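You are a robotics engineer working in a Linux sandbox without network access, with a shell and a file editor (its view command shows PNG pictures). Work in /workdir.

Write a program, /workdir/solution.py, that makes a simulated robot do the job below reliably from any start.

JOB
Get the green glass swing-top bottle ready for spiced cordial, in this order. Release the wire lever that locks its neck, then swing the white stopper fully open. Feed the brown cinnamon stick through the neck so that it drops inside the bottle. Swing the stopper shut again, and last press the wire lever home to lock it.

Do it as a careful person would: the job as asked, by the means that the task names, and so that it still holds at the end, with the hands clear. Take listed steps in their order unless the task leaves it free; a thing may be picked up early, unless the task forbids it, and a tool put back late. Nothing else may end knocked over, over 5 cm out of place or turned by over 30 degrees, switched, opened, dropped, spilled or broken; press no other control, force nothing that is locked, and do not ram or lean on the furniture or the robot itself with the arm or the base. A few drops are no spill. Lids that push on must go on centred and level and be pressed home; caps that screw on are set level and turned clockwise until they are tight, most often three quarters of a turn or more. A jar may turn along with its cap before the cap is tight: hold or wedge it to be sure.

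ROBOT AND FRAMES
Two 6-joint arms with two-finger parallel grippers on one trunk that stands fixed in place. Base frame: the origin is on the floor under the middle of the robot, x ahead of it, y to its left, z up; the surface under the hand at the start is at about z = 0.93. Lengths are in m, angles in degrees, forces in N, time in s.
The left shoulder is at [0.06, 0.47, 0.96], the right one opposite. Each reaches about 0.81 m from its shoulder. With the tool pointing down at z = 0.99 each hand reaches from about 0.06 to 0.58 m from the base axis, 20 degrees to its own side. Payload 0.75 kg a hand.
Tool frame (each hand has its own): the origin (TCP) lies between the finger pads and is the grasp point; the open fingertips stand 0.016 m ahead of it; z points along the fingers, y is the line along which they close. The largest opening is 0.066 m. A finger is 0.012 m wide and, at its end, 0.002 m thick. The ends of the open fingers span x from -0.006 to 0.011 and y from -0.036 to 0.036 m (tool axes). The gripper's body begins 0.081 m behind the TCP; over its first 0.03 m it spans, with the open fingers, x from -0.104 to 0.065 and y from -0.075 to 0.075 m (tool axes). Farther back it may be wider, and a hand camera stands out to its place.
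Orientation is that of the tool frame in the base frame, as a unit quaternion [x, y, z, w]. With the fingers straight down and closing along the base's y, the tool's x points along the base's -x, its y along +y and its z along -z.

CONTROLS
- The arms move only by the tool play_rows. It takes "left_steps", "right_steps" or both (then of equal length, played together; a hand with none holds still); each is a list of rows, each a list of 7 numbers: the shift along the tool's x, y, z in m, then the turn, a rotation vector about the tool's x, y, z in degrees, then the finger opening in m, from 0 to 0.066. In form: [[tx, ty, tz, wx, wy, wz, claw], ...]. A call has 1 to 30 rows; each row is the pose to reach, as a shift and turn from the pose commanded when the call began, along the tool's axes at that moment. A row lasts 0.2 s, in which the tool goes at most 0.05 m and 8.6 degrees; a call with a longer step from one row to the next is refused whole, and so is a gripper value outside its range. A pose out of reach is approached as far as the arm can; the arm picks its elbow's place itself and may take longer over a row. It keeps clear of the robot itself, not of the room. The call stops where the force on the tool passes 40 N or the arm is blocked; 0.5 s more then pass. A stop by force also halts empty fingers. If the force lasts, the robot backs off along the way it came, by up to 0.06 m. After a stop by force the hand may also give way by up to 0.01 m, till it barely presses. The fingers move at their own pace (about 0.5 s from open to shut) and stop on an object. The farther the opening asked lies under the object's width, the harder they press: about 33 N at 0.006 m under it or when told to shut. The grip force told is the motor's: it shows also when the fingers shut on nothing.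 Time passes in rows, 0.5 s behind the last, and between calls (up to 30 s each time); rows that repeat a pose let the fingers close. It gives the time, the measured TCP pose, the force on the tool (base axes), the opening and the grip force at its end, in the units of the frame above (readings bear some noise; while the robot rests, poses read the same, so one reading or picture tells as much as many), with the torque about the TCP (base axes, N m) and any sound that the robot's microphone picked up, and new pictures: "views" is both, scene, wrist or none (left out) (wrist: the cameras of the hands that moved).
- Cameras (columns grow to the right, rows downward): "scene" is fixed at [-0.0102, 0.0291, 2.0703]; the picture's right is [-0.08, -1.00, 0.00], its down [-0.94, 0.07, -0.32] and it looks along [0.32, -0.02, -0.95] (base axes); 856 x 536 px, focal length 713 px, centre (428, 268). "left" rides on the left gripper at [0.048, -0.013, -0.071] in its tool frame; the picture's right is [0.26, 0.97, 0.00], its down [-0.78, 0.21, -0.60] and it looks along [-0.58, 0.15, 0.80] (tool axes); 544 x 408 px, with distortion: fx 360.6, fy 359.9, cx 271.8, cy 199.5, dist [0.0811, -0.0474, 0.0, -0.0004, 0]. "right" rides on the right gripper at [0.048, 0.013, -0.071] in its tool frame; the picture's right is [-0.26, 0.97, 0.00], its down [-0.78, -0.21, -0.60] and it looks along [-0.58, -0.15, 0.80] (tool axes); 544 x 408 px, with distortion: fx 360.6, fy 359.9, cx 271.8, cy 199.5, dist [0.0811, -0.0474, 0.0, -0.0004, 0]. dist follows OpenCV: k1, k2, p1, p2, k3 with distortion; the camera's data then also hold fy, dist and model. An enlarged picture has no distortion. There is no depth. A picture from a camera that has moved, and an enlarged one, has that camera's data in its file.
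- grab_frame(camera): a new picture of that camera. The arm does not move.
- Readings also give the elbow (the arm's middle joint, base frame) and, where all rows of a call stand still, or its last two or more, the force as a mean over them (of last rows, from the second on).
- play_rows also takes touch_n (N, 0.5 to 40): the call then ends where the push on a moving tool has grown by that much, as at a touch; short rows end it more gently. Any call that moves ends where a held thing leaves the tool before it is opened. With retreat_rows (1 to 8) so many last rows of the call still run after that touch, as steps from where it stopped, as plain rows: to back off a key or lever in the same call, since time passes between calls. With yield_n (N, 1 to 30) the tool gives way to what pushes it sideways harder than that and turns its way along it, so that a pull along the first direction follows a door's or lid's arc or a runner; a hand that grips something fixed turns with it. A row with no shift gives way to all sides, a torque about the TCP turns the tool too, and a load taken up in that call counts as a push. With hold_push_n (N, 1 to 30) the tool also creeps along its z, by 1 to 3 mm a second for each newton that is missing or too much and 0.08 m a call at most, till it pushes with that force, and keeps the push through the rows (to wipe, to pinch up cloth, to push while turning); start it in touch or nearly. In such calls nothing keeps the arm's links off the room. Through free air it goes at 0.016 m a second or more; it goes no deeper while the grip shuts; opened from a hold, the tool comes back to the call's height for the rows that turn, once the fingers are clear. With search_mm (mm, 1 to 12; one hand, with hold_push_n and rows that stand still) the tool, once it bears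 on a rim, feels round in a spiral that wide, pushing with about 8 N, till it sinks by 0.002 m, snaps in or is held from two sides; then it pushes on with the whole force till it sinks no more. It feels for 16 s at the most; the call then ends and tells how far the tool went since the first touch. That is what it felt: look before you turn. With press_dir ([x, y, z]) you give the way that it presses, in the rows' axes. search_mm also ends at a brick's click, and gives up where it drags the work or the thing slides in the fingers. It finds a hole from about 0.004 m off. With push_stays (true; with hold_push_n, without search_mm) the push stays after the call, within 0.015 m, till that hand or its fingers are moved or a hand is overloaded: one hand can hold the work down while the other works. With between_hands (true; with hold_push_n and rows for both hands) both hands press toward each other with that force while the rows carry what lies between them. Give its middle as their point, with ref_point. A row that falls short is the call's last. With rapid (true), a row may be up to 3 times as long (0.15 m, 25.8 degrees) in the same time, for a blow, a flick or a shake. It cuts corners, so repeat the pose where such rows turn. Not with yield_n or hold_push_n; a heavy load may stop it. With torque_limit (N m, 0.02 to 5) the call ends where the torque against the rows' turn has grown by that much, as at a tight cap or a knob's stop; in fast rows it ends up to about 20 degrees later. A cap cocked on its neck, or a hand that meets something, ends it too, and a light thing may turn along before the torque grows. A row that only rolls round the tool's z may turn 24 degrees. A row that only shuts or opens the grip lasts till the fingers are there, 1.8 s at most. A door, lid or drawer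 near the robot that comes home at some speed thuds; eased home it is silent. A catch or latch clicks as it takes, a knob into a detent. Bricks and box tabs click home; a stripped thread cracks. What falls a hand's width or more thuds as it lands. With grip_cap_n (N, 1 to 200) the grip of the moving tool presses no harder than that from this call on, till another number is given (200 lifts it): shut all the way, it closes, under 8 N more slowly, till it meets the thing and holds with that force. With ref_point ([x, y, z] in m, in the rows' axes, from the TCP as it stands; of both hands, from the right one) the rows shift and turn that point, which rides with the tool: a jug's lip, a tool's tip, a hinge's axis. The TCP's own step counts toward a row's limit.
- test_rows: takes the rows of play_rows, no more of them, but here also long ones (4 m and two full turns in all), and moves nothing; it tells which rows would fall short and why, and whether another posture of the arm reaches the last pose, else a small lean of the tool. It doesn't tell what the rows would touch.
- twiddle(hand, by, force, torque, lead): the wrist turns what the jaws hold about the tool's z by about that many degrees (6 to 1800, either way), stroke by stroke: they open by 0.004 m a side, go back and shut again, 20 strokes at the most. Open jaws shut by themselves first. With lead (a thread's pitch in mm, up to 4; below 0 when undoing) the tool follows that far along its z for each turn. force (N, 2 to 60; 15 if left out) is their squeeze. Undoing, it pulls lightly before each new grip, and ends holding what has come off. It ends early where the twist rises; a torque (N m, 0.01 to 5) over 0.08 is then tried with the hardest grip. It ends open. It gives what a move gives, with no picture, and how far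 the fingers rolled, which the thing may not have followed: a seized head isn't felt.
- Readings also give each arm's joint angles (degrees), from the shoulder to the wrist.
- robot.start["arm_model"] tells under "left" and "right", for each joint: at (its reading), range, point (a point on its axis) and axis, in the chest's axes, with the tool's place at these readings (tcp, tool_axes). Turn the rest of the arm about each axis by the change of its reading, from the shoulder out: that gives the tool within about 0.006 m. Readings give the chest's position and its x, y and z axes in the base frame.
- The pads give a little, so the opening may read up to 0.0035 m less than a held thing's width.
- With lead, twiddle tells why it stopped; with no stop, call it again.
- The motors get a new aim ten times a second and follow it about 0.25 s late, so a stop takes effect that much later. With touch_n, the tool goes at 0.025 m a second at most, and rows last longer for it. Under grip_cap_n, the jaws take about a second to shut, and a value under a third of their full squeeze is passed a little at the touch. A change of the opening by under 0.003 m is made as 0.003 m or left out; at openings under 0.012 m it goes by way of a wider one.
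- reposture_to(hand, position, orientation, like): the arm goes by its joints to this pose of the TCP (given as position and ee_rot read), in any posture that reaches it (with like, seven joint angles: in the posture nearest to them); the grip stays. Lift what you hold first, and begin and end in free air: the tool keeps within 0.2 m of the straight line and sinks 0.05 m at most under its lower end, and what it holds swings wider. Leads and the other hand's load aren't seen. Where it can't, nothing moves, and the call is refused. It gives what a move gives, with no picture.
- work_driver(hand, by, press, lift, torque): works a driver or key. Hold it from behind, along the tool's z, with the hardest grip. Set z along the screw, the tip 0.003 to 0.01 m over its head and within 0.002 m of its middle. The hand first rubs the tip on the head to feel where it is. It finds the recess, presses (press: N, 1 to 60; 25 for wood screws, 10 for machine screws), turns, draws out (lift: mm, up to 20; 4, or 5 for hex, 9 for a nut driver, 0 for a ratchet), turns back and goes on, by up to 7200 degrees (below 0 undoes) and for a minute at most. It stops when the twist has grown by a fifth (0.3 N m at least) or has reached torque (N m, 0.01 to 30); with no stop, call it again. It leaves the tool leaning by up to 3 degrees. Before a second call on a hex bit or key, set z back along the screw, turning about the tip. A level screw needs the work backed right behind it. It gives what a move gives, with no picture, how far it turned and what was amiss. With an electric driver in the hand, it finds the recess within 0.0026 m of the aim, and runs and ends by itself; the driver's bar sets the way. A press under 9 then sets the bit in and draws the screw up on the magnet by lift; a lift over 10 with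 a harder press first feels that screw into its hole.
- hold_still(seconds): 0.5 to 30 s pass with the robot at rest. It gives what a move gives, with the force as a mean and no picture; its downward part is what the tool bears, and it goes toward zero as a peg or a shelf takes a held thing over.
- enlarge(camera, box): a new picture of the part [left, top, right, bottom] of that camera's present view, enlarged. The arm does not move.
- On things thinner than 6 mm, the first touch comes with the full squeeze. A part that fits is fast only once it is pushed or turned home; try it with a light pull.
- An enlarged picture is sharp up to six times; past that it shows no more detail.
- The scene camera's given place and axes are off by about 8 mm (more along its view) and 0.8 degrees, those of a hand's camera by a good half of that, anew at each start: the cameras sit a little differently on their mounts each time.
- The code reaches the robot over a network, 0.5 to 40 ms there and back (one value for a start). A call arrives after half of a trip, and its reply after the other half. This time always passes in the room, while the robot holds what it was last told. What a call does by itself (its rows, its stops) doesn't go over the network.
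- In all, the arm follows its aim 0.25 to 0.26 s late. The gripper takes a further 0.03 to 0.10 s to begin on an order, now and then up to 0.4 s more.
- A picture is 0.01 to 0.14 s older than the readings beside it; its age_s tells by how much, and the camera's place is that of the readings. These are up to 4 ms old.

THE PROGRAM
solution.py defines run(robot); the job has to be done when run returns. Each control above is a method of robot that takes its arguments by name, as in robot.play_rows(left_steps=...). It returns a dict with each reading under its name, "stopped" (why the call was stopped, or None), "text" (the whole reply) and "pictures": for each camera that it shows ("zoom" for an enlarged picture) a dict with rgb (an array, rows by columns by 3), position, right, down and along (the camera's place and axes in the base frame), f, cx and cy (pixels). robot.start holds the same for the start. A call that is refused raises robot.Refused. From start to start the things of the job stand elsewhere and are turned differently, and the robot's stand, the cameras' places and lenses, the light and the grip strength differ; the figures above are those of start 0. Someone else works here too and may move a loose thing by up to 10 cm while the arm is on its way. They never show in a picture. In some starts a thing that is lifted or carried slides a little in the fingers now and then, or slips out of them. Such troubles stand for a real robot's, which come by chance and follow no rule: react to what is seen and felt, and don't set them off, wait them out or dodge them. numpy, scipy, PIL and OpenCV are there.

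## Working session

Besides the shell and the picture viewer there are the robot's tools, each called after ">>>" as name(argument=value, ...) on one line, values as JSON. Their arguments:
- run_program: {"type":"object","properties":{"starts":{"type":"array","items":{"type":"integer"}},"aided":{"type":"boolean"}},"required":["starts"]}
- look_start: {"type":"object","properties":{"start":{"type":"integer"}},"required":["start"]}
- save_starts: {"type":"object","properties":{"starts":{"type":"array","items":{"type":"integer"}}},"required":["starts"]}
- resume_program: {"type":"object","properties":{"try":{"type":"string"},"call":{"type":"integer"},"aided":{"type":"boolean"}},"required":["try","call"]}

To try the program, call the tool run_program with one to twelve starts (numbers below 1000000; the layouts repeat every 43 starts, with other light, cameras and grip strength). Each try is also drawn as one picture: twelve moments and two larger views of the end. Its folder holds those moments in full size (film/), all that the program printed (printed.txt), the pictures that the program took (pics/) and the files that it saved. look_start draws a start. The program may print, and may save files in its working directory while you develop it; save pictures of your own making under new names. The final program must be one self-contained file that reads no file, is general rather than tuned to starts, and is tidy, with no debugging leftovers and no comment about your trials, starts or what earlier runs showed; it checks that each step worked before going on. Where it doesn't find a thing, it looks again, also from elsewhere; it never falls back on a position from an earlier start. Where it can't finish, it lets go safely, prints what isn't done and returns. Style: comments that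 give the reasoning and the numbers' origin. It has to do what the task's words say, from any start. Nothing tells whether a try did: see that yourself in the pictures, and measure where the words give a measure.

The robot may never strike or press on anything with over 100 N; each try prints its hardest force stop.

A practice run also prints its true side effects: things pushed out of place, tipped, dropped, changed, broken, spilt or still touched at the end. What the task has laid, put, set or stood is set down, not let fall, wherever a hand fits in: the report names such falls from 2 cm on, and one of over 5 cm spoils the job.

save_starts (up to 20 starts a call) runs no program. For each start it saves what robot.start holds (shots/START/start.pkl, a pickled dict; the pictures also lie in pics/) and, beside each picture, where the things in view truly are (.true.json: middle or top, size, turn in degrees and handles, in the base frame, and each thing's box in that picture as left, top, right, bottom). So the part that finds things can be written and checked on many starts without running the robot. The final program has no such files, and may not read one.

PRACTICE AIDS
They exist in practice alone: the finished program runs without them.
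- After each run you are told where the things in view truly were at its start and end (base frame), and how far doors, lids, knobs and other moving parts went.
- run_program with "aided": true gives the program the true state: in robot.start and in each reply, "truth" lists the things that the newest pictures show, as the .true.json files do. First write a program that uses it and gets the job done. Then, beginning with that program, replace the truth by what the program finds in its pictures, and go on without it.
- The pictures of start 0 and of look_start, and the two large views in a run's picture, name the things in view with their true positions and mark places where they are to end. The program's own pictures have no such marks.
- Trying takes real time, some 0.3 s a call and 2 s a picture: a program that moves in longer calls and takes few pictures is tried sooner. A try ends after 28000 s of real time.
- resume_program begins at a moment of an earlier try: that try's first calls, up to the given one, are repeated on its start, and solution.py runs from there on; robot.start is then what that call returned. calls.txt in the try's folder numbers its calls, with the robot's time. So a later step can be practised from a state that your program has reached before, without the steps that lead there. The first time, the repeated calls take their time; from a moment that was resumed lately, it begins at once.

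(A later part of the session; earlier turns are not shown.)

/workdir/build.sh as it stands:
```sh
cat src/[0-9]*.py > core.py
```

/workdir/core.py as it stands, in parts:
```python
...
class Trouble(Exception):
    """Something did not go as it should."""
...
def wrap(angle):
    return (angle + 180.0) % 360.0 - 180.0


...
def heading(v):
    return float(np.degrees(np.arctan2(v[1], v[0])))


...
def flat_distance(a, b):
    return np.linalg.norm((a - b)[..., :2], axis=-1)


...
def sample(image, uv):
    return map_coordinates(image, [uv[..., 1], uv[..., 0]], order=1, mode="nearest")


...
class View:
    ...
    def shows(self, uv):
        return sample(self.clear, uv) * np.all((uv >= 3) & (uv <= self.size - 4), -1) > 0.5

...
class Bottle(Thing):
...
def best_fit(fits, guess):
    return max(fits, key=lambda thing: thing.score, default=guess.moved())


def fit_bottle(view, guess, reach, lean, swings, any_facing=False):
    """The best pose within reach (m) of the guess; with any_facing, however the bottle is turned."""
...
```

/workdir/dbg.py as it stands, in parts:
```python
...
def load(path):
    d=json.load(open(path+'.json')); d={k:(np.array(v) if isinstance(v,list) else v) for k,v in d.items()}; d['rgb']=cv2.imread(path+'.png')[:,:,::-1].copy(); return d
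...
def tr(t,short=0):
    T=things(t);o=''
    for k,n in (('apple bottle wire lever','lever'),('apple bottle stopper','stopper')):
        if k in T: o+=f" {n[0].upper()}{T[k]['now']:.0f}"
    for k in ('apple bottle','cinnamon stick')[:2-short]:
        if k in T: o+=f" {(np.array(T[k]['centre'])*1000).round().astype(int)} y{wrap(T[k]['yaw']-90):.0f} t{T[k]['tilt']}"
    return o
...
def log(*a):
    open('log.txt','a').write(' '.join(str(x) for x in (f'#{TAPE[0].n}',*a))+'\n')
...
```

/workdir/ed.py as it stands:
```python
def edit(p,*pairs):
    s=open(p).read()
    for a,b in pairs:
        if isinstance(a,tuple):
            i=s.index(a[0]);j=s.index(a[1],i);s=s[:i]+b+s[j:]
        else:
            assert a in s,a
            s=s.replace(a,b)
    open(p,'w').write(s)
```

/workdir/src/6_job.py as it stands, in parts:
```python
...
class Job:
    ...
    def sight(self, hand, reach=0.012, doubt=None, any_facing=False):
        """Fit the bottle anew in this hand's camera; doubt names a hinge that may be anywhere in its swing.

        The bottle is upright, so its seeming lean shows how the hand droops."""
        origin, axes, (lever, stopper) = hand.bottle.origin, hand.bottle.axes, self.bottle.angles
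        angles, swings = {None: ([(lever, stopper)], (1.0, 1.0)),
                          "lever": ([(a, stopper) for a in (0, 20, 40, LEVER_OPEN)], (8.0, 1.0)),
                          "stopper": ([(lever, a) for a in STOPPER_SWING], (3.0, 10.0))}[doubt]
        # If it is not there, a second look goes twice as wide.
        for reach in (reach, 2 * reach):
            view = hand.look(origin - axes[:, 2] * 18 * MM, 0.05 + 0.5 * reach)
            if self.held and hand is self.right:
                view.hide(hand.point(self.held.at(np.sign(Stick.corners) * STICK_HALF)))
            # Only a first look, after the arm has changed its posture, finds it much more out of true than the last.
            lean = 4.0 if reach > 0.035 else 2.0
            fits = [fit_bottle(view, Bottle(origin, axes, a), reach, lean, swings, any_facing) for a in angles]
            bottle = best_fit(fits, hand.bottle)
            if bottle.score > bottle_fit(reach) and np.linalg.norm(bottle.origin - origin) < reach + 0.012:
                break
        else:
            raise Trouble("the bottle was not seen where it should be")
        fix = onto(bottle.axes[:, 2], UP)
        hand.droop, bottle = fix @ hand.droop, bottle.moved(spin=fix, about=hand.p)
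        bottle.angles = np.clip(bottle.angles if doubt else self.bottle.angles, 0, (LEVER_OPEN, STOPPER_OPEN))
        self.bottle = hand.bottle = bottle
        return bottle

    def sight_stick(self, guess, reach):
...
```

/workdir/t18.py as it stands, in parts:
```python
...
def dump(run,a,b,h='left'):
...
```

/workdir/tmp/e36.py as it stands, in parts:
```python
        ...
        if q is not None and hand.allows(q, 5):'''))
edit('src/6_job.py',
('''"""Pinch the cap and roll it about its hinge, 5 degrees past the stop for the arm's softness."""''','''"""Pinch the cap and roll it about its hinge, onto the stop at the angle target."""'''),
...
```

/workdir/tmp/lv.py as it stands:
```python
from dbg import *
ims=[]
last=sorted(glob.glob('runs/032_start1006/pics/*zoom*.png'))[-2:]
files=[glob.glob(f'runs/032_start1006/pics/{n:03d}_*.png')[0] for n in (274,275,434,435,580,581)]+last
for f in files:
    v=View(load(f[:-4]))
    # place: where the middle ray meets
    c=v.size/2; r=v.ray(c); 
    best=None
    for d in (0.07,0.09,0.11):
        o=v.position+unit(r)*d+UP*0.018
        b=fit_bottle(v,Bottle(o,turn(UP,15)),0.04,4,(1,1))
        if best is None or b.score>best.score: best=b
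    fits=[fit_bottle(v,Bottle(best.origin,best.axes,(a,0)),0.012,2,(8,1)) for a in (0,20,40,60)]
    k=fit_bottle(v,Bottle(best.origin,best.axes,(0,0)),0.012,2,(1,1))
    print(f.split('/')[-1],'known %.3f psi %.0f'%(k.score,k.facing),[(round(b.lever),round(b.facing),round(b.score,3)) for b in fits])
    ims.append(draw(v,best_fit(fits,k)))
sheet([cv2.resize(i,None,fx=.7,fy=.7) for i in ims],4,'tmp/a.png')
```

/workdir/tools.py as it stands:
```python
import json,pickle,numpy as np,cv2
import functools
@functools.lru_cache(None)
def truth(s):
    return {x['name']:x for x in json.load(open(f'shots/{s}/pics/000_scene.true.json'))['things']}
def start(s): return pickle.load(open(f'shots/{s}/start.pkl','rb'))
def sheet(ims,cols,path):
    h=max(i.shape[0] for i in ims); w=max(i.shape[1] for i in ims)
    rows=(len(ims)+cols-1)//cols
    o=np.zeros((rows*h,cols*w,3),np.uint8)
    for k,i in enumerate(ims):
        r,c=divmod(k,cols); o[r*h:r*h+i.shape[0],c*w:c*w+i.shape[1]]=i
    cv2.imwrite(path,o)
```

View /workdir/tmp/a.png

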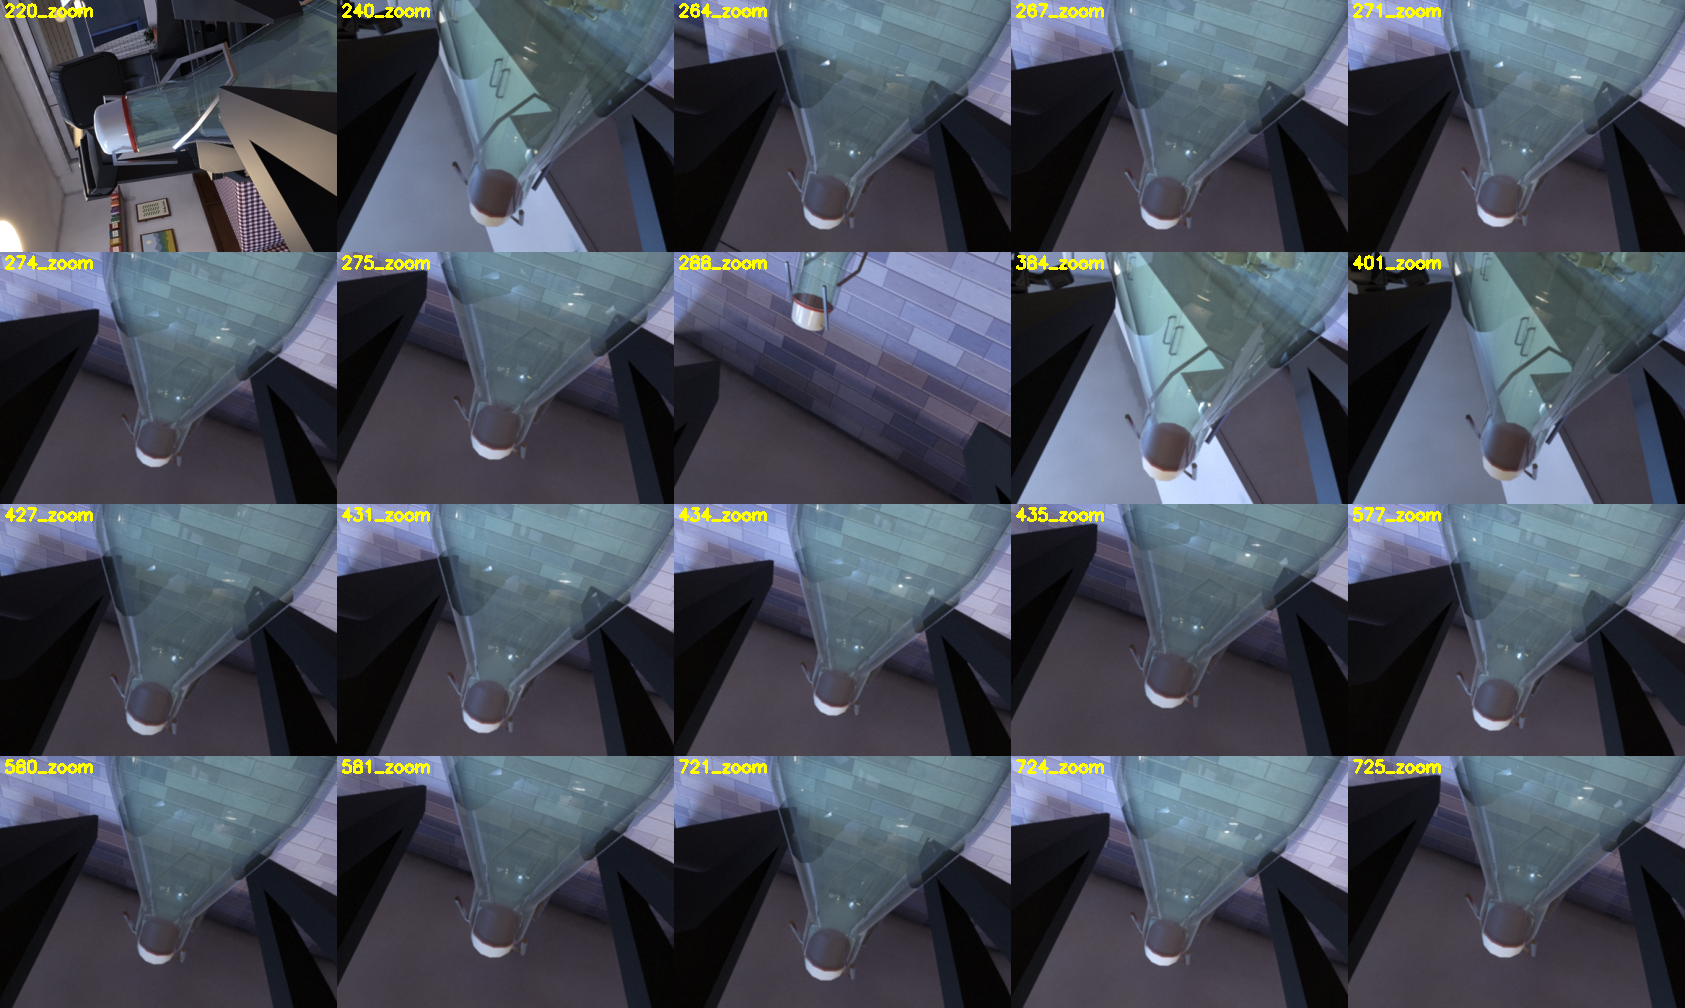

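```bash
cd /workdir; echo $PYTHONPATH; PYTHONPATH=.:$PYTHONPATH python tmp/lv.py
```

```text
274_zoom.png known 0.423 psi 11 [(2, 11, np.float64(0.422)), (5, 9, np.float64(0.42)), (26, 10, np.float64(0.395)), (60, 10, np.float64(0.415))]
275_zoom.png known 0.408 psi 13 [(-3, 14, np.float64(0.409)), (9, 11, np.float64(0.423)), (33, 11, np.float64(0.4)), (60, 10, np.float64(0.404))]
434_zoom.png known 0.420 psi 14 [(-1, 15, np.float64(0.419)), (8, 13, np.float64(0.427)), (30, 11, np.float64(0.404)), (59, 12, np.float64(0.411))]
435_zoom.png known 0.419 psi 14 [(1, 14, np.float64(0.42)), (9, 13, np.float64(0.429)), (28, 12, np.float64(0.407)), (60, 12, np.float64(0.407))]
580_zoom.png known 0.424 psi 11 [(2, 10, np.float64(0.425)), (7, 9, np.float64(0.433)), (30, 9, np.float64(0.4)), (44, 9, np.float64(0.401))]
581_zoom.png known 0.422 psi 10 [(4, 10, np.float64(0.431)), (5, 10, np.float64(0.436)), (32, 11, np.float64(0.41)), (61, 10, np.float64(0.411))]
724_zoom.png known 0.426 psi 13 [(0, 13, np.float64(0.426)), (2, 12, np.float64(0.425)), (26, 11, np.float64(0.409)), (60, 11, np.float64(0.417))]
725_zoom.png known 0.420 psi 13 [(-4, 14, np.float64(0.422)), (10, 11, np.float64(0.42)), (28, 11, np.float64(0.396)), (59, 10, np.float64(0.409))]
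```

```bash
cd /workdir; cat runs/0[23]*/log.txt | grep -o "|  L-\?[0-9]*" | sort | uniq -c | sort -k1 -n -r | head -30; grep -l "come open" runs/*/printed.txt; ls runs/*/look*.pkl | wc -l
```

```text
   3900 |  L-0
    584 |  L59
    561 |  L60
    245 |  L56
    219 |  L55
    118 |  L58
     83 |  L0
     62 |  L50
     57 |  L57
     57 |  L22
     41 |  L47
     38 |  L53
     37 |  L54
     36 |  L52
     27 |  L51
     18 |  L34
     17 |  L18
     12 |  L49
     10 |  L46
      9 |  L48
      9 |  L44
      6 |  L45
      3 |  L42
      3 |  L39
      3 |  L36
      3 |  L30
      2 |  L3
      2 |  L2
runs/026_start36/printed.txt
runs/032_start1006/printed.txt
8584
```

```bash
cd /workdir; nproc; cat > tmp/lv2.py <<'E'
from dbg import *
import random, multiprocessing as mp
cv2.setNumThreads(1)
def one(f):
    try: view,guess,extra,t,n=pickle.load(open(f,'rb'))
    except Exception as e: return None
    if not n.hinges or view.size[0]!=544 or 'apple bottle wire lever' not in t or n.score<0.26: return None
    T=t['apple bottle wire lever']['now']
    if n.stopper>10: return None
    fits=[fit_bottle(view,Bottle(n.origin,n.axes,(a,0)),0.012,2,(8,1)) for a in (0,20,40,60)]
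    k0=fit_bottle(view,Bottle(n.origin,n.axes,(0,0)),0.012,2,(1,1))
    k60=fit_bottle(view,Bottle(n.origin,n.axes,(60,0)),0.012,2,(1,1))
    b=best_fit(fits,k0)
    rel=wrap(heading(view.position-n.origin)-n.facing)
    return f,T,b.lever,b.score,k0.score,k60.score,rel,flat_distance(view.position,n.origin)
fs=[]
for lg in sorted(glob.glob('runs/02[5-9]*/log.txt')+glob.glob('runs/03*/log.txt')):
    L=[l for l in open(lg) if ' v' in l and '|  L' in l and ' S' in l]
    for l in L:
        v=int(l.split()[1][1:]);T=float(l.split('|  L')[1].split()[0]);S=l.split('|')[1].split()
        if len(S)<2 or S[1] not in('S-0','S0'): continue
        fs.append((os.path.dirname(lg)+f'/look{v:02d}.pkl',T))
random.seed(0)
mid=[f for f,T in fs if 4<T<50];shut=[f for f,T in fs if T<4];op=[f for f,T in fs if T>=50]
print(len(mid),len(shut),len(op))
sel=mid[:90]+random.sample(shut,260)+random.sample(op,100)
with mp.Pool(os.cpu_count()) as p: R=[r for r in p.map(one,sel) if r]
pickle.dump(R,open('tmp/lv2.pkl','wb'))
E
PYTHONPATH=.:$PYTHONPATH OMP_NUM_THREADS=1 timeout 560 python tmp/lv2.py
```

```text
2
149 2903 348
```

```bash
cd /workdir; cat > tmp/lv3.py <<'E'
import pickle,numpy as np
R=pickle.load(open('tmp/lv2.pkl','rb'));print(len(R))
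A=np.array([r[1:] for r in R]);T,L,s,k0,k60,rel,d=A.T
pc=lambda x:np.percentile(x,[0,2,10,50,90,98,100]).round(3)
print('shut: read',pc(L[T<4]));print('shut margin',pc((s-k0)[T<4]))
m=(T<4)&(L>7);print('false ajar',m.sum(),'of',(T<4).sum(),[(round(a),round(b,3),round(c),round(e,2)) for a,b,c,e in zip(L[m],(s-k0)[m],rel[m],d[m])])
print('shut vs known 60',pc((s-k60)[T<4]))
for lo,hi in((4,25),(25,50),(50,61)):
    m=(T>lo)&(T<=hi);print(lo,hi,m.sum(),'margin vs 0',pc((s-k0)[m]),'err',pc((L-T)[m]))
    k=m&(s-k0<0.03);print('   low',[(round(t),round(a),round(b,3),round(c),round(e,2)) for t,a,b,c,e in zip(T[k],L[k],(s-k0)[k],rel[k],d[k])])
E
python tmp/lv3.py | sed 's/np.float64//g'
```

```text
420
shut: read [-6.074 -4.155 -2.397 -0.212  2.916  5.739 56.347]
shut margin [-0.007 -0.003 -0.001  0.001  0.004  0.008  0.037]
false ajar 4 of 243 [(32, (0.03), 130, (0.08)), (56, (0.037), 133, (0.07)), (8, (0.001), 177, (0.07)), (42, (0.01), 149, (0.08))]
shut vs known 60 [-0.002  0.009  0.034  0.1    0.141  0.158  0.165]
4 25 12 margin vs 0 [-0.002 -0.002  0.     0.012  0.111  0.121  0.123] err [-39.622 -37.808 -30.611 -17.609   1.524   1.825   1.851]
   low [(22, 4, (0.012), 5, (0.24)), (22, 0, (-0.0), 10, (0.2)), (22, -2, (-0.002), 7, (0.17)), (22, -18, (0.02), 12, (0.14)), (22, 17, (0.004), -34, (0.15)), (22, 3, (0.003), -33, (0.11)), (22, -10, (0.012), -27, (0.07)), (22, 5, (0.009), 6, (0.24))]
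25 50 73 margin vs 0 [0.    0.013 0.046 0.126 0.177 0.244 0.264] err [-54.176 -40.072  -1.088   1.362   3.074   5.969  12.465]
   low [(47, 16, (0.028), 5, (0.2)), (47, -7, (0.001), 6, (0.15)), (47, 0, (0.0), 46, (0.14))]
50 61 92 margin vs 0 [-0.005  0.016  0.068  0.124  0.169  0.242  0.267] err [-58.58   -1.19   -0.259   1.238   2.651   3.682   3.795]
   low [(60, 61, (0.027), -98, (0.15)), (60, 60, (0.016), -100, (0.1)), (60, 61, (0.014), -98, (0.1)), (60, 1, (-0.005), -100, (0.11))]
```

```bash
cd /workdir; cat >> tmp/lv3.py <<'E'
print()
for lo in (90,110):
    b=np.abs(rel)>lo
    print(lo,'shut behind',(b&(T<4)).sum(),pc((s-k0)[b&(T<4)]),'open behind',(b&(T>15)).sum(),[(round(t),round(x,3),round(r)) for t,x,r in zip(T[b&(T>15)],(s-k0)[b&(T>15)],rel[b&(T>15)])][:30])
for r in R:
    if r[1]>15 and r[3]-r[4]<0.03: print(r[0],np.round(r[1:],2))
E
python tmp/lv3.py | sed 's/np.float64//g' | tail -19
```

```text
90 shut behind 151 [-0.003 -0.002 -0.     0.001  0.005  0.01   0.037] open behind 90 [(44, (0.135), -99), (46, (0.137), -106), (34, (0.141), -117), (34, (0.12), -118), (34, (0.11), -120), (34, (0.097), -116), (34, (0.099), -118), (34, (0.098), -161), (34, (0.103), -157), (34, (0.079), -158), (34, (0.11), -124), (34, (0.094), -123), (34, (0.077), -126), (47, (0.147), -120), (47, (0.158), -93), (47, (0.13), -94), (47, (0.103), -97), (47, (0.091), -99), (47, (0.099), -94), (47, (0.118), -179), (47, (0.085), 174), (47, (0.064), 174), (47, (0.055), -177), (47, (0.037), -173), (47, (0.038), -178), (47, (0.134), 131), (47, (0.11), 128), (47, (0.102), 132), (47, (0.091), 135), (47, (0.095), 135)]
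110 shut behind 144 [-0.003 -0.002 -0.     0.001  0.005  0.01   0.037] open behind 27 [(34, (0.141), -117), (34, (0.12), -118), (34, (0.11), -120), (34, (0.097), -116), (34, (0.099), -118), (34, (0.098), -161), (34, (0.103), -157), (34, (0.079), -158), (34, (0.11), -124), (34, (0.094), -123), (34, (0.077), -126), (47, (0.147), -120), (47, (0.118), -179), (47, (0.085), 174), (47, (0.064), 174), (47, (0.055), -177), (47, (0.037), -173), (47, (0.038), -178), (47, (0.134), 131), (47, (0.11), 128), (47, (0.102), 132), (47, (0.091), 135), (47, (0.095), 135), (22, (0.113), -116), (50, (0.077), -171), (50, (0.097), 170), (50, (0.044), -170)]
runs/026_start36/look104.pkl [47.   15.64  0.48  0.45  0.45  4.9   0.2 ]
runs/026_start36/look106.pkl [47.   -7.18  0.43  0.43  0.41  6.02  0.15]
runs/026_start36/look107.pkl [47.    0.09  0.32  0.32  0.3  45.78  0.14]
runs/029_start36/look39.pkl [21.8   3.83  0.5   0.49  0.47  4.86  0.24]
runs/029_start36/look40.pkl [21.8   0.34  0.51  0.51  0.45  9.64  0.2 ]
runs/029_start36/look41.pkl [21.8  -1.91  0.45  0.45  0.42  7.15  0.17]
runs/029_start36/look42.pkl [ 21.8  -17.82   0.42   0.4    0.39  12.08   0.14]
runs/029_start36/look43.pkl [ 21.8   16.7    0.37   0.37   0.34 -34.29   0.15]
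runs/029_start36/look44.pkl [ 21.8    3.2    0.37   0.37   0.34 -32.84   0.11]
runs/029_start36/look45.pkl [ 21.8   -9.58   0.32   0.31   0.29 -27.01   0.07]
runs/029_start36/look48.pkl [21.8   4.56  0.5   0.49  0.47  5.9   0.24]
runs/031_start124/look36.pkl [ 60.    60.96   0.55   0.52   0.55 -98.04   0.15]
runs/026_start12/look23.pkl [ 5.9900e+01  6.0330e+01  5.7000e-01  5.6000e-01  5.7000e-01 -1.0038e+02
  1.0000e-01]
runs/029_start28/look39.pkl [ 59.9   61.15   0.56   0.55   0.56 -98.3    0.1 ]
runs/031_start111/look30.pkl [ 59.9    1.32   0.6    0.61   0.59 -99.68   0.11]
```

```bash
cd /workdir; cut -c1-170 runs/029_start36/log.txt | grep -v "^#[0-9]* [a-z_]*$" | awk '/ v3[4-9] | v4[0-9] | v5[0-2] |TROUBLE|stroke|bring|come_near/' | head -50; cat runs/029_start36/printed.txt
```

```text
#10 bring right  [0.44  0.08  1.136]
#10 stroke right 84.258 [0.44  0.08  1.136] -61.804
#48 stroke right 58.267 [0.44  0.08  1.136] -11.127
#87 stroke right 59.019 [0.44  0.08  1.136] -13.397
#89 v34 d [-2  1  2] [ 469  109 1145] tilt [0.9 0. ] psi -28 L-1 S0 =0.41 |  L22 S-0 [ 467  118 1032] y-24 t0
#92 v35 d [-2 -1 -3] [ 466  108 1143] tilt [-0.1  0. ] psi -24 L0 S0 =0.37 |  L22 S-0 [ 467  118 1032] y-24 t0
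#95 v36 d [0 3 3] [ 467  111 1145] tilt [-0.6 -0.3] psi -23 L1 S-0 =0.30 |  L22 S-0 [ 467  118 1032] y-24 t0
#95 TROUBLE take_hold the bottle was not seen where it should be
#95 TROUBLE stroke the bottle was not seen where it should be
#95 TROUBLE bring the bottle was not seen where it should be
#95 TROUBLE release_lever the bottle was not seen where it should be
#101 v37 d [-4  7 32] [ 462  115 1175] tilt [-2.7 -1.9] psi -24 L2 S-1 =0.50 |  L22 S-0 [ 467  118 1032] y-24 t0
#102 v38 d [ 0  1 -5] [ 462  116 1170] tilt [-3.1 -0.3] psi -24 L2 S-1 =0.51 |  L22 S-0 [ 467  118 1032] y-24 t0
#107 v39 d [15 18 -8] [ 477  134 1129] tilt [ 1.3 -1.6] psi 142 L2 S0 =0.49 |  L22 S-0 [ 467  118 1032] y-24 t0
#107 bring left  [0.44  0.08  1.136]
#107 stroke left -84.51 [0.44  0.08  1.136] 89.019
#109 v40 d [-1  2  0] [ 475  136 1134] tilt [-0.7  0.4] psi 133 L-1 S1 =0.50 |  L22 S-0 [ 467  118 1032] y-24 t0
#111 v41 d [ 4 -4  2] [ 480  132 1135] tilt [-1.4  0.6] psi 136 L1 S2 =0.44 |  L22 S-0 [ 467  118 1032] y-24 t0
#113 v42 d [-2  2 -1] [ 479  133 1131] tilt [ 0.2 -0.2] psi 132 L-1 S1 =0.41 |  L22 S-0 [ 467  118 1032] y-24 t0
#115 v43 d [ 4 -2 13] [ 483  131 1145] tilt [-1.7  1.4] psi 137 L-0 S1 =0.37 |  L22 S-0 [ 467  118 1032] y-24 t0
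#117 v44 d [-1 -2  1] [ 484  128 1143] tilt [ 0.5 -0.3] psi 134 L-0 S1 =0.37 |  L22 S-0 [ 467  118 1032] y-24 t0
#120 v45 d [-2  1 -2] [ 482  129 1141] tilt [0.1 0.4] psi 131 L0 S1 =0.30 |  L22 S-0 [ 467  118 1032] y-24 t0
#120 TROUBLE take_hold the bottle was not seen where it should be
#120 TROUBLE stroke the bottle was not seen where it should be
#120 TROUBLE bring the bottle was not seen where it should be
#120 TROUBLE release_lever the bottle was not seen where it should be
#126 v46 d [-21 -14  31] [ 462  115 1174] tilt [-0.6 -0.7] psi -24 L-1 S0 =0.50 |  L22 S-0 [ 467  118 1032] y-24 t0
#127 v47 d [ 0  1 -3] [ 462  116 1171] tilt [-2. -2.] psi -24 L-0 S-0 =0.50 |  L22 S-0 [ 467  118 1032] y-24 t0
#132 v48 d [14 17 -8] [ 477  133 1129] tilt [ 1.6 -1.7] psi 141 L1 S-0 =0.49 |  L22 S-0 [ 467  118 1032] y-24 t0
#132 bring left  [0.44  0.08  1.136]
#132 stroke left -84.786 [0.44  0.08  1.136] 89.571
#134 v49 d [0 1 1] [ 476  135 1136] tilt [-0.2 -0. ] psi 131 L0 S-0 =0.53 |  L22 S-0 [ 467  118 1032] y-24 t0
#136 v50 d [ 2 -3  0] [ 479  132 1136] tilt [-2.3  1.1] psi 136 L-0 S2 =0.44 |  L22 S-0 [ 467  118 1032] y-24 t0
#138 v51 d [0 1 1] [ 480  132 1132] tilt [ 0.6 -0.2] psi 135 L-1 S1 =0.40 |  L22 S-0 [ 467  118 1032] y-24 t0
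#140 v52 d [ 3  0 12] [ 483  132 1145] tilt [-2.   1.5] psi 140 L0 S1 =0.36 |  L22 S-0 [ 467  118 1032] y-24 t0
#148 TROUBLE take_hold the bottle was not seen where it should be
#148 TROUBLE stroke the bottle was not seen where it should be
#148 TROUBLE bring the bottle was not seen where it should be
#148 TROUBLE release_lever the bottle was not seen where it should be
#161 bring left  [0.44  0.08  1.136]
#161 stroke left -84.454 [0.44  0.08  1.136] 88.908
#175 TROUBLE take_hold the bottle was not seen where it should be
#175 TROUBLE stroke the bottle was not seen where it should be
#175 TROUBLE bring the bottle was not seen where it should be
#175 TROUBLE release_lever the bottle was not seen where it should be
#187 bring left  [0.44  0.08  1.136]
#187 stroke left 4.551 [0.44  0.08  1.136] -89.101
#198 TROUBLE take_hold the bottle was not seen where it should be
#198 TROUBLE stroke the bottle was not seen where it should be
#198 TROUBLE bring the bottle was not seen where it should be
Could not release the wire lever: the bottle was not seen where it should be.
Could not release the wire lever: the bottle was not seen where it should be.
Could not release the wire lever: the bottle was not seen where it should be.
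Could not release the wire lever: the bottle was not seen where it should be.
Could not release the wire lever: the bottle was not seen where it should be.
Could not release the wire lever: the bottle was not seen where it should be.
Not done: release the wire lever; swing the stopper open; drop the cinnamon stick into the bottle; swing the stopper shut; press the wire lever home; put the bottle back.
```

```bash
cd /workdir; cat > tmp/lv4.py <<'E'
from dbg import *
for f in ['029_start36/look39','029_start36/look48','026_start36/look104','026_start36/look103']:
    view,guess,extra,t,n=pickle.load(open(f'runs/{f}.pkl','rb'))
    if not n.hinges: continue
    fits=[fit_bottle(view,Bottle(guess.origin,guess.axes,(a,0)),0.05,4,(8,1),True) for a in (0,20,40,60)]
    b=best_fit(fits,guess)
    k=fit_bottle(view,Bottle(b.origin,b.axes,(0,0)),0.004,4,(1,1))
    print(f,tr({'things':list(t.values())},1),'|',[(round(x.lever),round(x.facing),round(float(x.score),3)) for x in fits],'unmoved',round(k.facing),round(k.score,3),'rel',round(wrap(heading(view.position-b.origin)-b.facing)))
E
PYTHONPATH=.:$PYTHONPATH python tmp/lv4.py
```

```text
029_start36/look39  L22 S-0 [ 467  118 1032] y-24 t0 | [(23, -22, 0.555), (24, -22, 0.556), (24, -22, 0.556), (52, -23, 0.52)] unmoved -23 0.482 rel 169
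029_start36/look48  L22 S-0 [ 467  118 1032] y-24 t0 | [(22, -22, 0.55), (22, -22, 0.55), (23, -22, 0.55), (54, -22, 0.517)] unmoved -21 0.479 rel 169
026_start36/look104  L47 S-0 [ 435   89 1032] y-37 t0 | [(21, -36, 0.495), (17, -35, 0.488), (47, -35, 0.553), (46, -35, 0.554)] unmoved -35 0.47 rel 173
026_start36/look103  L47 S-0 [ 435   89 1032] y-37 t0 | [(20, 138, 0.528), (20, 138, 0.528), (47, -36, 0.569), (48, -36, 0.568)] unmoved -37 0.464 rel 179
```

```bash
cd /workdir; cat > tmp/e37.py <<'E'
from ed import edit
edit('src/6_job.py',("""            raise Trouble("the bottle was not seen where it should be")
        fix = onto""","""            raise Trouble("the bottle was not seen where it should be")
        if doubt == "lever" and abs(wrap(heading(view.position - bottle.origin) - bottle.facing)) > 110:
            # Behind the glass the lever hardly shows. A chance fit beats its true angle by up to 0.03; a wrong angle
            # loses by 0.04 and more.
            unmoved = fit_bottle(view, Bottle(bottle.origin, bottle.axes, (lever, stopper)), 0.004, lean, (1.0, 1.0))
            bottle = unmoved if unmoved.score > bottle.score - 0.035 else bottle
        fix = onto"""))
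E
PYTHONPATH=.:$PYTHONPATH python tmp/e37.py; sh build.sh; cat runs/032_start1005/printed.txt; cat src/4_arm.py
```

```text
Could not drop the cinnamon stick into the bottle: the right arm cannot reach that far.
Could not drop the cinnamon stick into the bottle: a joint of the right arm cannot turn that far.
Could not swing the stopper shut: a joint of the right arm cannot turn that far.
Done.
# ---------------------------------------------------------------- arms

# Degrees by which each joint, shoulder to wrist, trails its command through friction and hangs
# below it through weight (measured by reversing each joint). SAG is only the first guess.
FRICTION = np.array([0.1, 0.42, 0.0, 0.43, 0.12, 0.17, 0.1])
SAG = np.array([0.0, 0.5, 0.0, 0.1, 0.0, -0.2, 0.0])
# The shoulder's friction grows with the weight that it holds out: by so much for each metre to the wrist.
FRICTION_OUT = np.array([0.0, 1.4, 0.0, 0.0, 0.0, 0.0, 0.0])
# Upper arm and forearm span 0.606 m. Near that, joint friction reads as over 40 N and stops a call.
EASY_REACH, FULL_REACH = 0.56, 0.59
# With the bottle's weight on the arm, that happens from 0.545 m on.
LADEN_REACH = 0.53
WRIST_DOWN, WRIST_UP = 1, -1


def between(pose, other, step, swing):
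    """Evenly spaced poses after pose up to other, at most step (m) and swing (degrees) apart."""
    (p0, R0), (p1, R1) = pose, other
    spin = Rotation.from_matrix(R0.T @ R1).as_rotvec(degrees=True)
    count = int(np.ceil(max(np.linalg.norm(p1 - p0) / step, np.linalg.norm(spin) / swing, 1e-6)))
    return [(p0 + (p1 - p0) * t, R0 @ turn(spin, t)) for t in np.arange(1, count + 1) / count]


class Arm:
    """One arm's kinematics, and moves that make up for its soft joints. A pose is (position, axes)."""

    def __init__(self, robot, name):
        self.robot, self.name = robot, name
        self.inward = 1 if name == "right" else -1
        model, chest = robot.start["arm_model"][name], np.array(robot.start["chest position"])
        self.at, self.limits = np.array(model["at"]), np.array(model["range"])
        self.pivots, self.spindles = chest + model["point"], np.array(model["axis"])
        self.tcp = chest + model["tcp"]
        self.tcp_axes = Rotation.from_matrix(np.transpose(model["tool_axes"])).as_matrix()
        self.shoulder, elbow, wrist = self.pivots[[1, 3, 5]]
        self.upper, self.fore, self.tool_length = elbow - self.shoulder, wrist - elbow, np.linalg.norm(self.tcp - wrist)
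        self.sag, self.way, self.sounds = SAG, np.zeros(7), []
        self.read(robot.start)
        self.home = self.goal = self.q
        self.aim, self.aim_gap = (self.p, self.R), FULL_GAP

    def read(self, reply):
        self.p = np.array(reply[self.name + "_position"])
        self.R = Rotation.from_quat(reply[self.name + "_ee_rot"]).as_matrix()
        self.gap = reply[self.name + "_finger_gap"]
        # The joints are told to 0.1 degrees only; the pose pins them down more finely.
        self.q = self.solve((self.p, self.R), np.array(reply[self.name + "_joint angles"]))
        self.sounds.append(str(reply.get("heard", "")))

    def stretch(self, pose):
        """From the shoulder to the wrist."""
        return pose[0] - pose[1][:, 2] * self.tool_length - self.shoulder

    def posture(self, pose, bend, reach=EASY_REACH):
        """Elbow-up joint angles for a pose with the wrist bent that way, or None if it is not well in reach."""
        a, b, wrist = np.linalg.norm(self.upper), np.linalg.norm(self.fore), self.stretch(pose)
        d = np.linalg.norm(wrist)
        if not 0.15 < d < reach:
            return None
        upper = rise(wrist) + np.degrees(np.arccos((a * a + d * d - b * b) / (2 * a * d)))
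        fore = rise(wrist) - np.degrees(np.arccos((b * b + d * d - a * a) / (2 * b * d)))
        hand = (turn(UP, heading(wrist)) @ turn([0, -1, 0], fore)).T @ pose[1] @ turn([0, -1, 0], 90)
        twist, roll = np.degrees([np.arctan2(bend * hand[1, 0], -bend * hand[2, 0]),
                                  np.arctan2(bend * hand[0, 1], bend * hand[0, 2])])
        upper_at, fore_at = (np.degrees(np.arctan2(v[2], v[0])) for v in (self.upper, self.fore))
        q = np.array([self.inward * heading(wrist), self.at[1] + upper_at - upper, 0.0,
                      self.at[3] + upper - fore - upper_at + fore_at, self.inward * twist,
                      bend * np.degrees(np.arccos(np.clip(hand[0, 0], -1, 1))), self.inward * roll])
        return q if self.allows(q, 8.0 if reach <= EASY_REACH else 1.0) else None

    def allows(self, q, margin):
        """Whether every joint keeps that far from its stops (the third one is fixed)."""
        return bool(np.delete((q > self.limits[:, 0] + margin) & (q < self.limits[:, 1] - margin), 2).all())

    def chain(self, q):
        """The tool's pose at these joint angles, and its Jacobian (m and degrees, per degree)."""
        R, shift, pivots, spindles = np.eye(3), np.zeros(3), [], []
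        for pivot, spindle, change in zip(self.pivots, self.spindles, q - self.at):
            pivots.append(R @ pivot + shift)
            spindles.append(R @ spindle)
            R = R @ turn(spindle, change)
            shift = pivots[-1] - R @ pivot
        p = R @ self.tcp + shift
        return (p, R @ self.tcp_axes), np.vstack([np.radians(np.cross(spindles, p - pivots)).T, np.transpose(spindles)])

    def pose_at(self, q):
        return self.chain(q)[0]

    def solve(self, pose, q):
        """The joint angles for a pose that lie next to q, by Newton steps (3 mm count as a degree)."""
        weight = np.repeat([300.0, 1.0], 3)
        for _ in range(12):
            (p, R), jacobian = self.chain(q)
            miss = np.r_[pose[0] - p, Rotation.from_matrix(pose[1] @ R.T).as_rotvec(degrees=True)]
            step = np.linalg.lstsq(jacobian * weight[:, None], miss * weight, rcond=1e-3)[0]
            q = q + step * min(1.0, 20.0 / (np.abs(step).max() + 1e-9))
            if np.abs(step).max() < 0.01:
                break
        return q

    def reached(self, aim, reply):
        """Take in the reply to a move toward aim. On a stop, the robot drops its command to where the arm is."""
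        self.read(reply)
        self.aim = aim
        if reply["stopped"]:
            self.aim, self.goal, self.sag, self.way = (self.p, self.R), self.q, SAG, np.zeros(7)
            raise Trouble(f"the {self.name} arm was stopped: {reply['stopped']}")

    def play(self, poses, gap, **options):
        """Command these poses, in rows and calls no longer than the robot takes."""
        poses = [pose for a, b in zip([self.aim] + poses, poses) for pose in between(a, b, 0.045, 8.0)]
        for first in range(0, len(poses), 30):
            (p0, R0), part = self.aim, poses[first:first + 30]
            rows = [[*R0.T @ (p - p0), *Rotation.from_matrix(R0.T @ R).as_rotvec(degrees=True), gap] for p, R in part]
            reply = self.robot.play_rows(**{self.name + "_steps": np.array(rows).tolist()}, **options)
            self.aim_gap = gap
            self.reached(part[-1], reply)

    def follow(self, waypoints, step=0.025, swing=5.0, gap=None, free=True):
        """Go through these poses, each joint commanded ahead by its friction and above its sag.

        A free move starts where the arm is and learns the sag from where it ends. A move in
        contact goes on from the last goal, so that its push builds up, and learns nothing."""
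        q = turning_point = self.q if free else self.goal
        way, commands = self.way, []
        for a, b in zip([self.pose_at(q)] + waypoints, waypoints):
            for pose in between(a, b, step, swing):
                q, wrist = self.solve(pose, q), self.stretch(pose)
                if np.linalg.norm(wrist) > FULL_REACH + 0.01:
                    raise TooFar(f"the {self.name} arm cannot reach that far")
                if not self.allows(q, 0.5):
                    raise Trouble(f"a joint of the {self.name} arm cannot turn that far")
                moved = np.abs(q - turning_point) > 0.05
                way, turning_point = np.where(moved, np.sign(q - turning_point), way), np.where(moved, q, turning_point)
                commands.append(self.pose_at(q - self.sag + way * (FRICTION + FRICTION_OUT * flat_distance(wrist, 0))))
        self.goal, self.way = q, way
        self.play(commands + commands[-1:], self.aim_gap if gap is None else gap)
        if free:
            self.sag = self.sag + 0.8 * np.clip(self.q - self.goal, -1, 1)

    def move(self, pose, **options):
        self.follow([pose], **options)

    def settle(self, pose, within=1.2 * MM, **options):
        """Move, then correct until the readings are on the pose."""
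        for _ in range(4):
            self.move(pose, **options)
            if np.linalg.norm(pose[0] - self.p) < within:
                break

    def shift(self, by, **options):
        self.move((self.p + by, self.pose_at(self.goal)[1]), **options)

    def lower(self, limit, slack=10 * MM):
        """Go down by that much at most; gives whether the tool stalled on something, which it then presses.

        Friction swamps the force reading, but the joints tell: under way they lag up to 6 mm by themselves
        and about 5 mm more for each 3 N. Before they get under way, they may lag by the slack."""
        (p, R), lag = self.pose_at(self.goal), slack
        for depth in np.r_[np.arange(10 * MM, limit, 5 * MM), limit]:
            before = self.p[2]
            self.move((p - UP * depth, R), step=4 * MM, free=False)
            if before - self.p[2] > 3.5 * MM:
                lag = 8 * MM
            elif before - self.p[2] < 2 * MM and self.p[2] - (p[2] - depth) > lag:
                return True
        return False

    def land(self, limit):
        # After lifting a load, the shoulder's command has up to 2 degrees more to go back before the joint follows.
        if not self.lower(limit, slack=22 * MM):
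            raise Trouble("the counter was not felt")

    def rest(self):
        """Command the arm to where it is: under a command that leads, the joints would slowly creep."""
        self.goal, self.way = self.q, np.zeros(7)
        self.play([self.pose_at(self.q - self.sag)] * 2, self.aim_gap)

    def set_gap(self, gap, **options):
        self.play([self.aim] * 3, gap, **options)

    def glide(self, q, arch=0.0):
        """Go by the joints, 3.5 degrees a row at the arm and 7 at the wrist, higher by arch in the middle."""
        count = int(np.max(np.abs(q - self.q) / np.repeat([3.5, 7.0], [4, 3]))) + 1
        way = [(t, *self.pose_at(self.q + (q - self.q) * t)) for t in np.arange(1, count + 1) / count]
        self.follow([(p + UP * arch * np.sin(np.pi * t), R) for t, p, R in way], step=0.04, swing=8.0)

    def tucked(self, bend):
        """A posture drawn back over the counter's edge, clear of the wall cupboard and the things below it."""
        wrist = self.shoulder + level(20 * self.inward) * 0.25 + UP * 0.29
        R = tool_axes(20 * self.inward, 90) if bend == WRIST_DOWN else tool_axes(60 * self.inward, 0)
        return self.posture((wrist + R[:, 2] * self.tool_length, R), bend)

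    def tuck(self, bend):
        self.glide(self.tucked(np.sign(self.q[5])))
        if self.q[5] * bend < 0:
            self.turn_wrist_over(bend)

    def turn_wrist_over(self, bend):
        """Rows cannot take the wrist through straight, so the arm goes from tuck to tuck by its joints."""
        q = self.tucked(bend)
        p, R = self.pose_at(q - SAG)
        for _ in range(3):
            try:
                reply = self.robot.reposture_to(hand=self.name, position=p.tolist(), like=q.tolist(),
                                                orientation=Rotation.from_matrix(R).as_quat().tolist())
            except self.robot.Refused:
                # It may find no way from one posture and yet find one from the next.
                self.shift(UP * 0.02)
                continue
            self.goal, self.sag = q, SAG
            self.reached((p, R), reply)
            break
        if self.q[5] * bend < 0:
            raise Trouble(f"the {self.name} wrist did not turn over")

    def travel(self, pose, bend):
        q = self.posture(pose, bend, FULL_REACH)
        if q is None:
            raise TooFar(f"the {self.name} arm cannot reach that far")
        self.tuck(bend)
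        self.glide(q)
        self.settle(pose, 3 * MM)

    def go_home(self):
        if np.abs(self.q - self.home).max() > 5:
            self.tuck(WRIST_DOWN)
            self.glide(self.home)


class Hand(Arm):
    """An arm with its camera.

    The readings are off by some millimetres and degrees, differently for each arm and posture. So each
    hand keeps its own idea of where the bottle is, and of how its tool droops from the reading."""

    def __init__(self, robot, name):
        super().__init__(robot, name)
        self.droop, self.bottle = np.eye(3), None
        self.lens, self.mount = robot.start["pictures"][name], nominal_mount(self.inward)
        self.calibrated = False
        self.calibrate(self.lens)

    @property
    def axes(self):
        return self.droop @ self.R

    def point(self, on):
        return self.p + np.asarray(on) @ self.axes.T

    def pose_for(self, point, R, on=TIP):
        """The reading at which the tool's point `on` is at point, with the tool's true axes R."""
        return point - R @ on, self.droop.T @ R

    def calibrate(self, pic):
        mount, share = fit_mount(pic, self.inward)
        if share > 0.7:
            self.mount, self.calibrated = mount, True

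    def grab(self):
        return self.robot.grab_frame(camera=self.name)["pictures"][self.name]

    def view_of(self, pic):
        view = View(pic, self.point(self.mount[0]), self.axes @ self.mount[1])
        for side in (-1, 1):
            view.hide(self.point((FINGER_BODY + [0, self.gap / 2, 0]) * [1, side, 1]))
        return view

    def look(self, point, half):
        return self.view_of(enlarge(self.robot, self.name, self.view_of(self.lens), point, half))

    def tuck(self, bend):
        super().tuck(bend)
        if not self.calibrated and self.gap > FULL_GAP - MM:
            self.calibrate(self.grab())

    def turn_wrist_over(self, bend):
        super().turn_wrist_over(bend)
        self.droop = np.eye(3)
```

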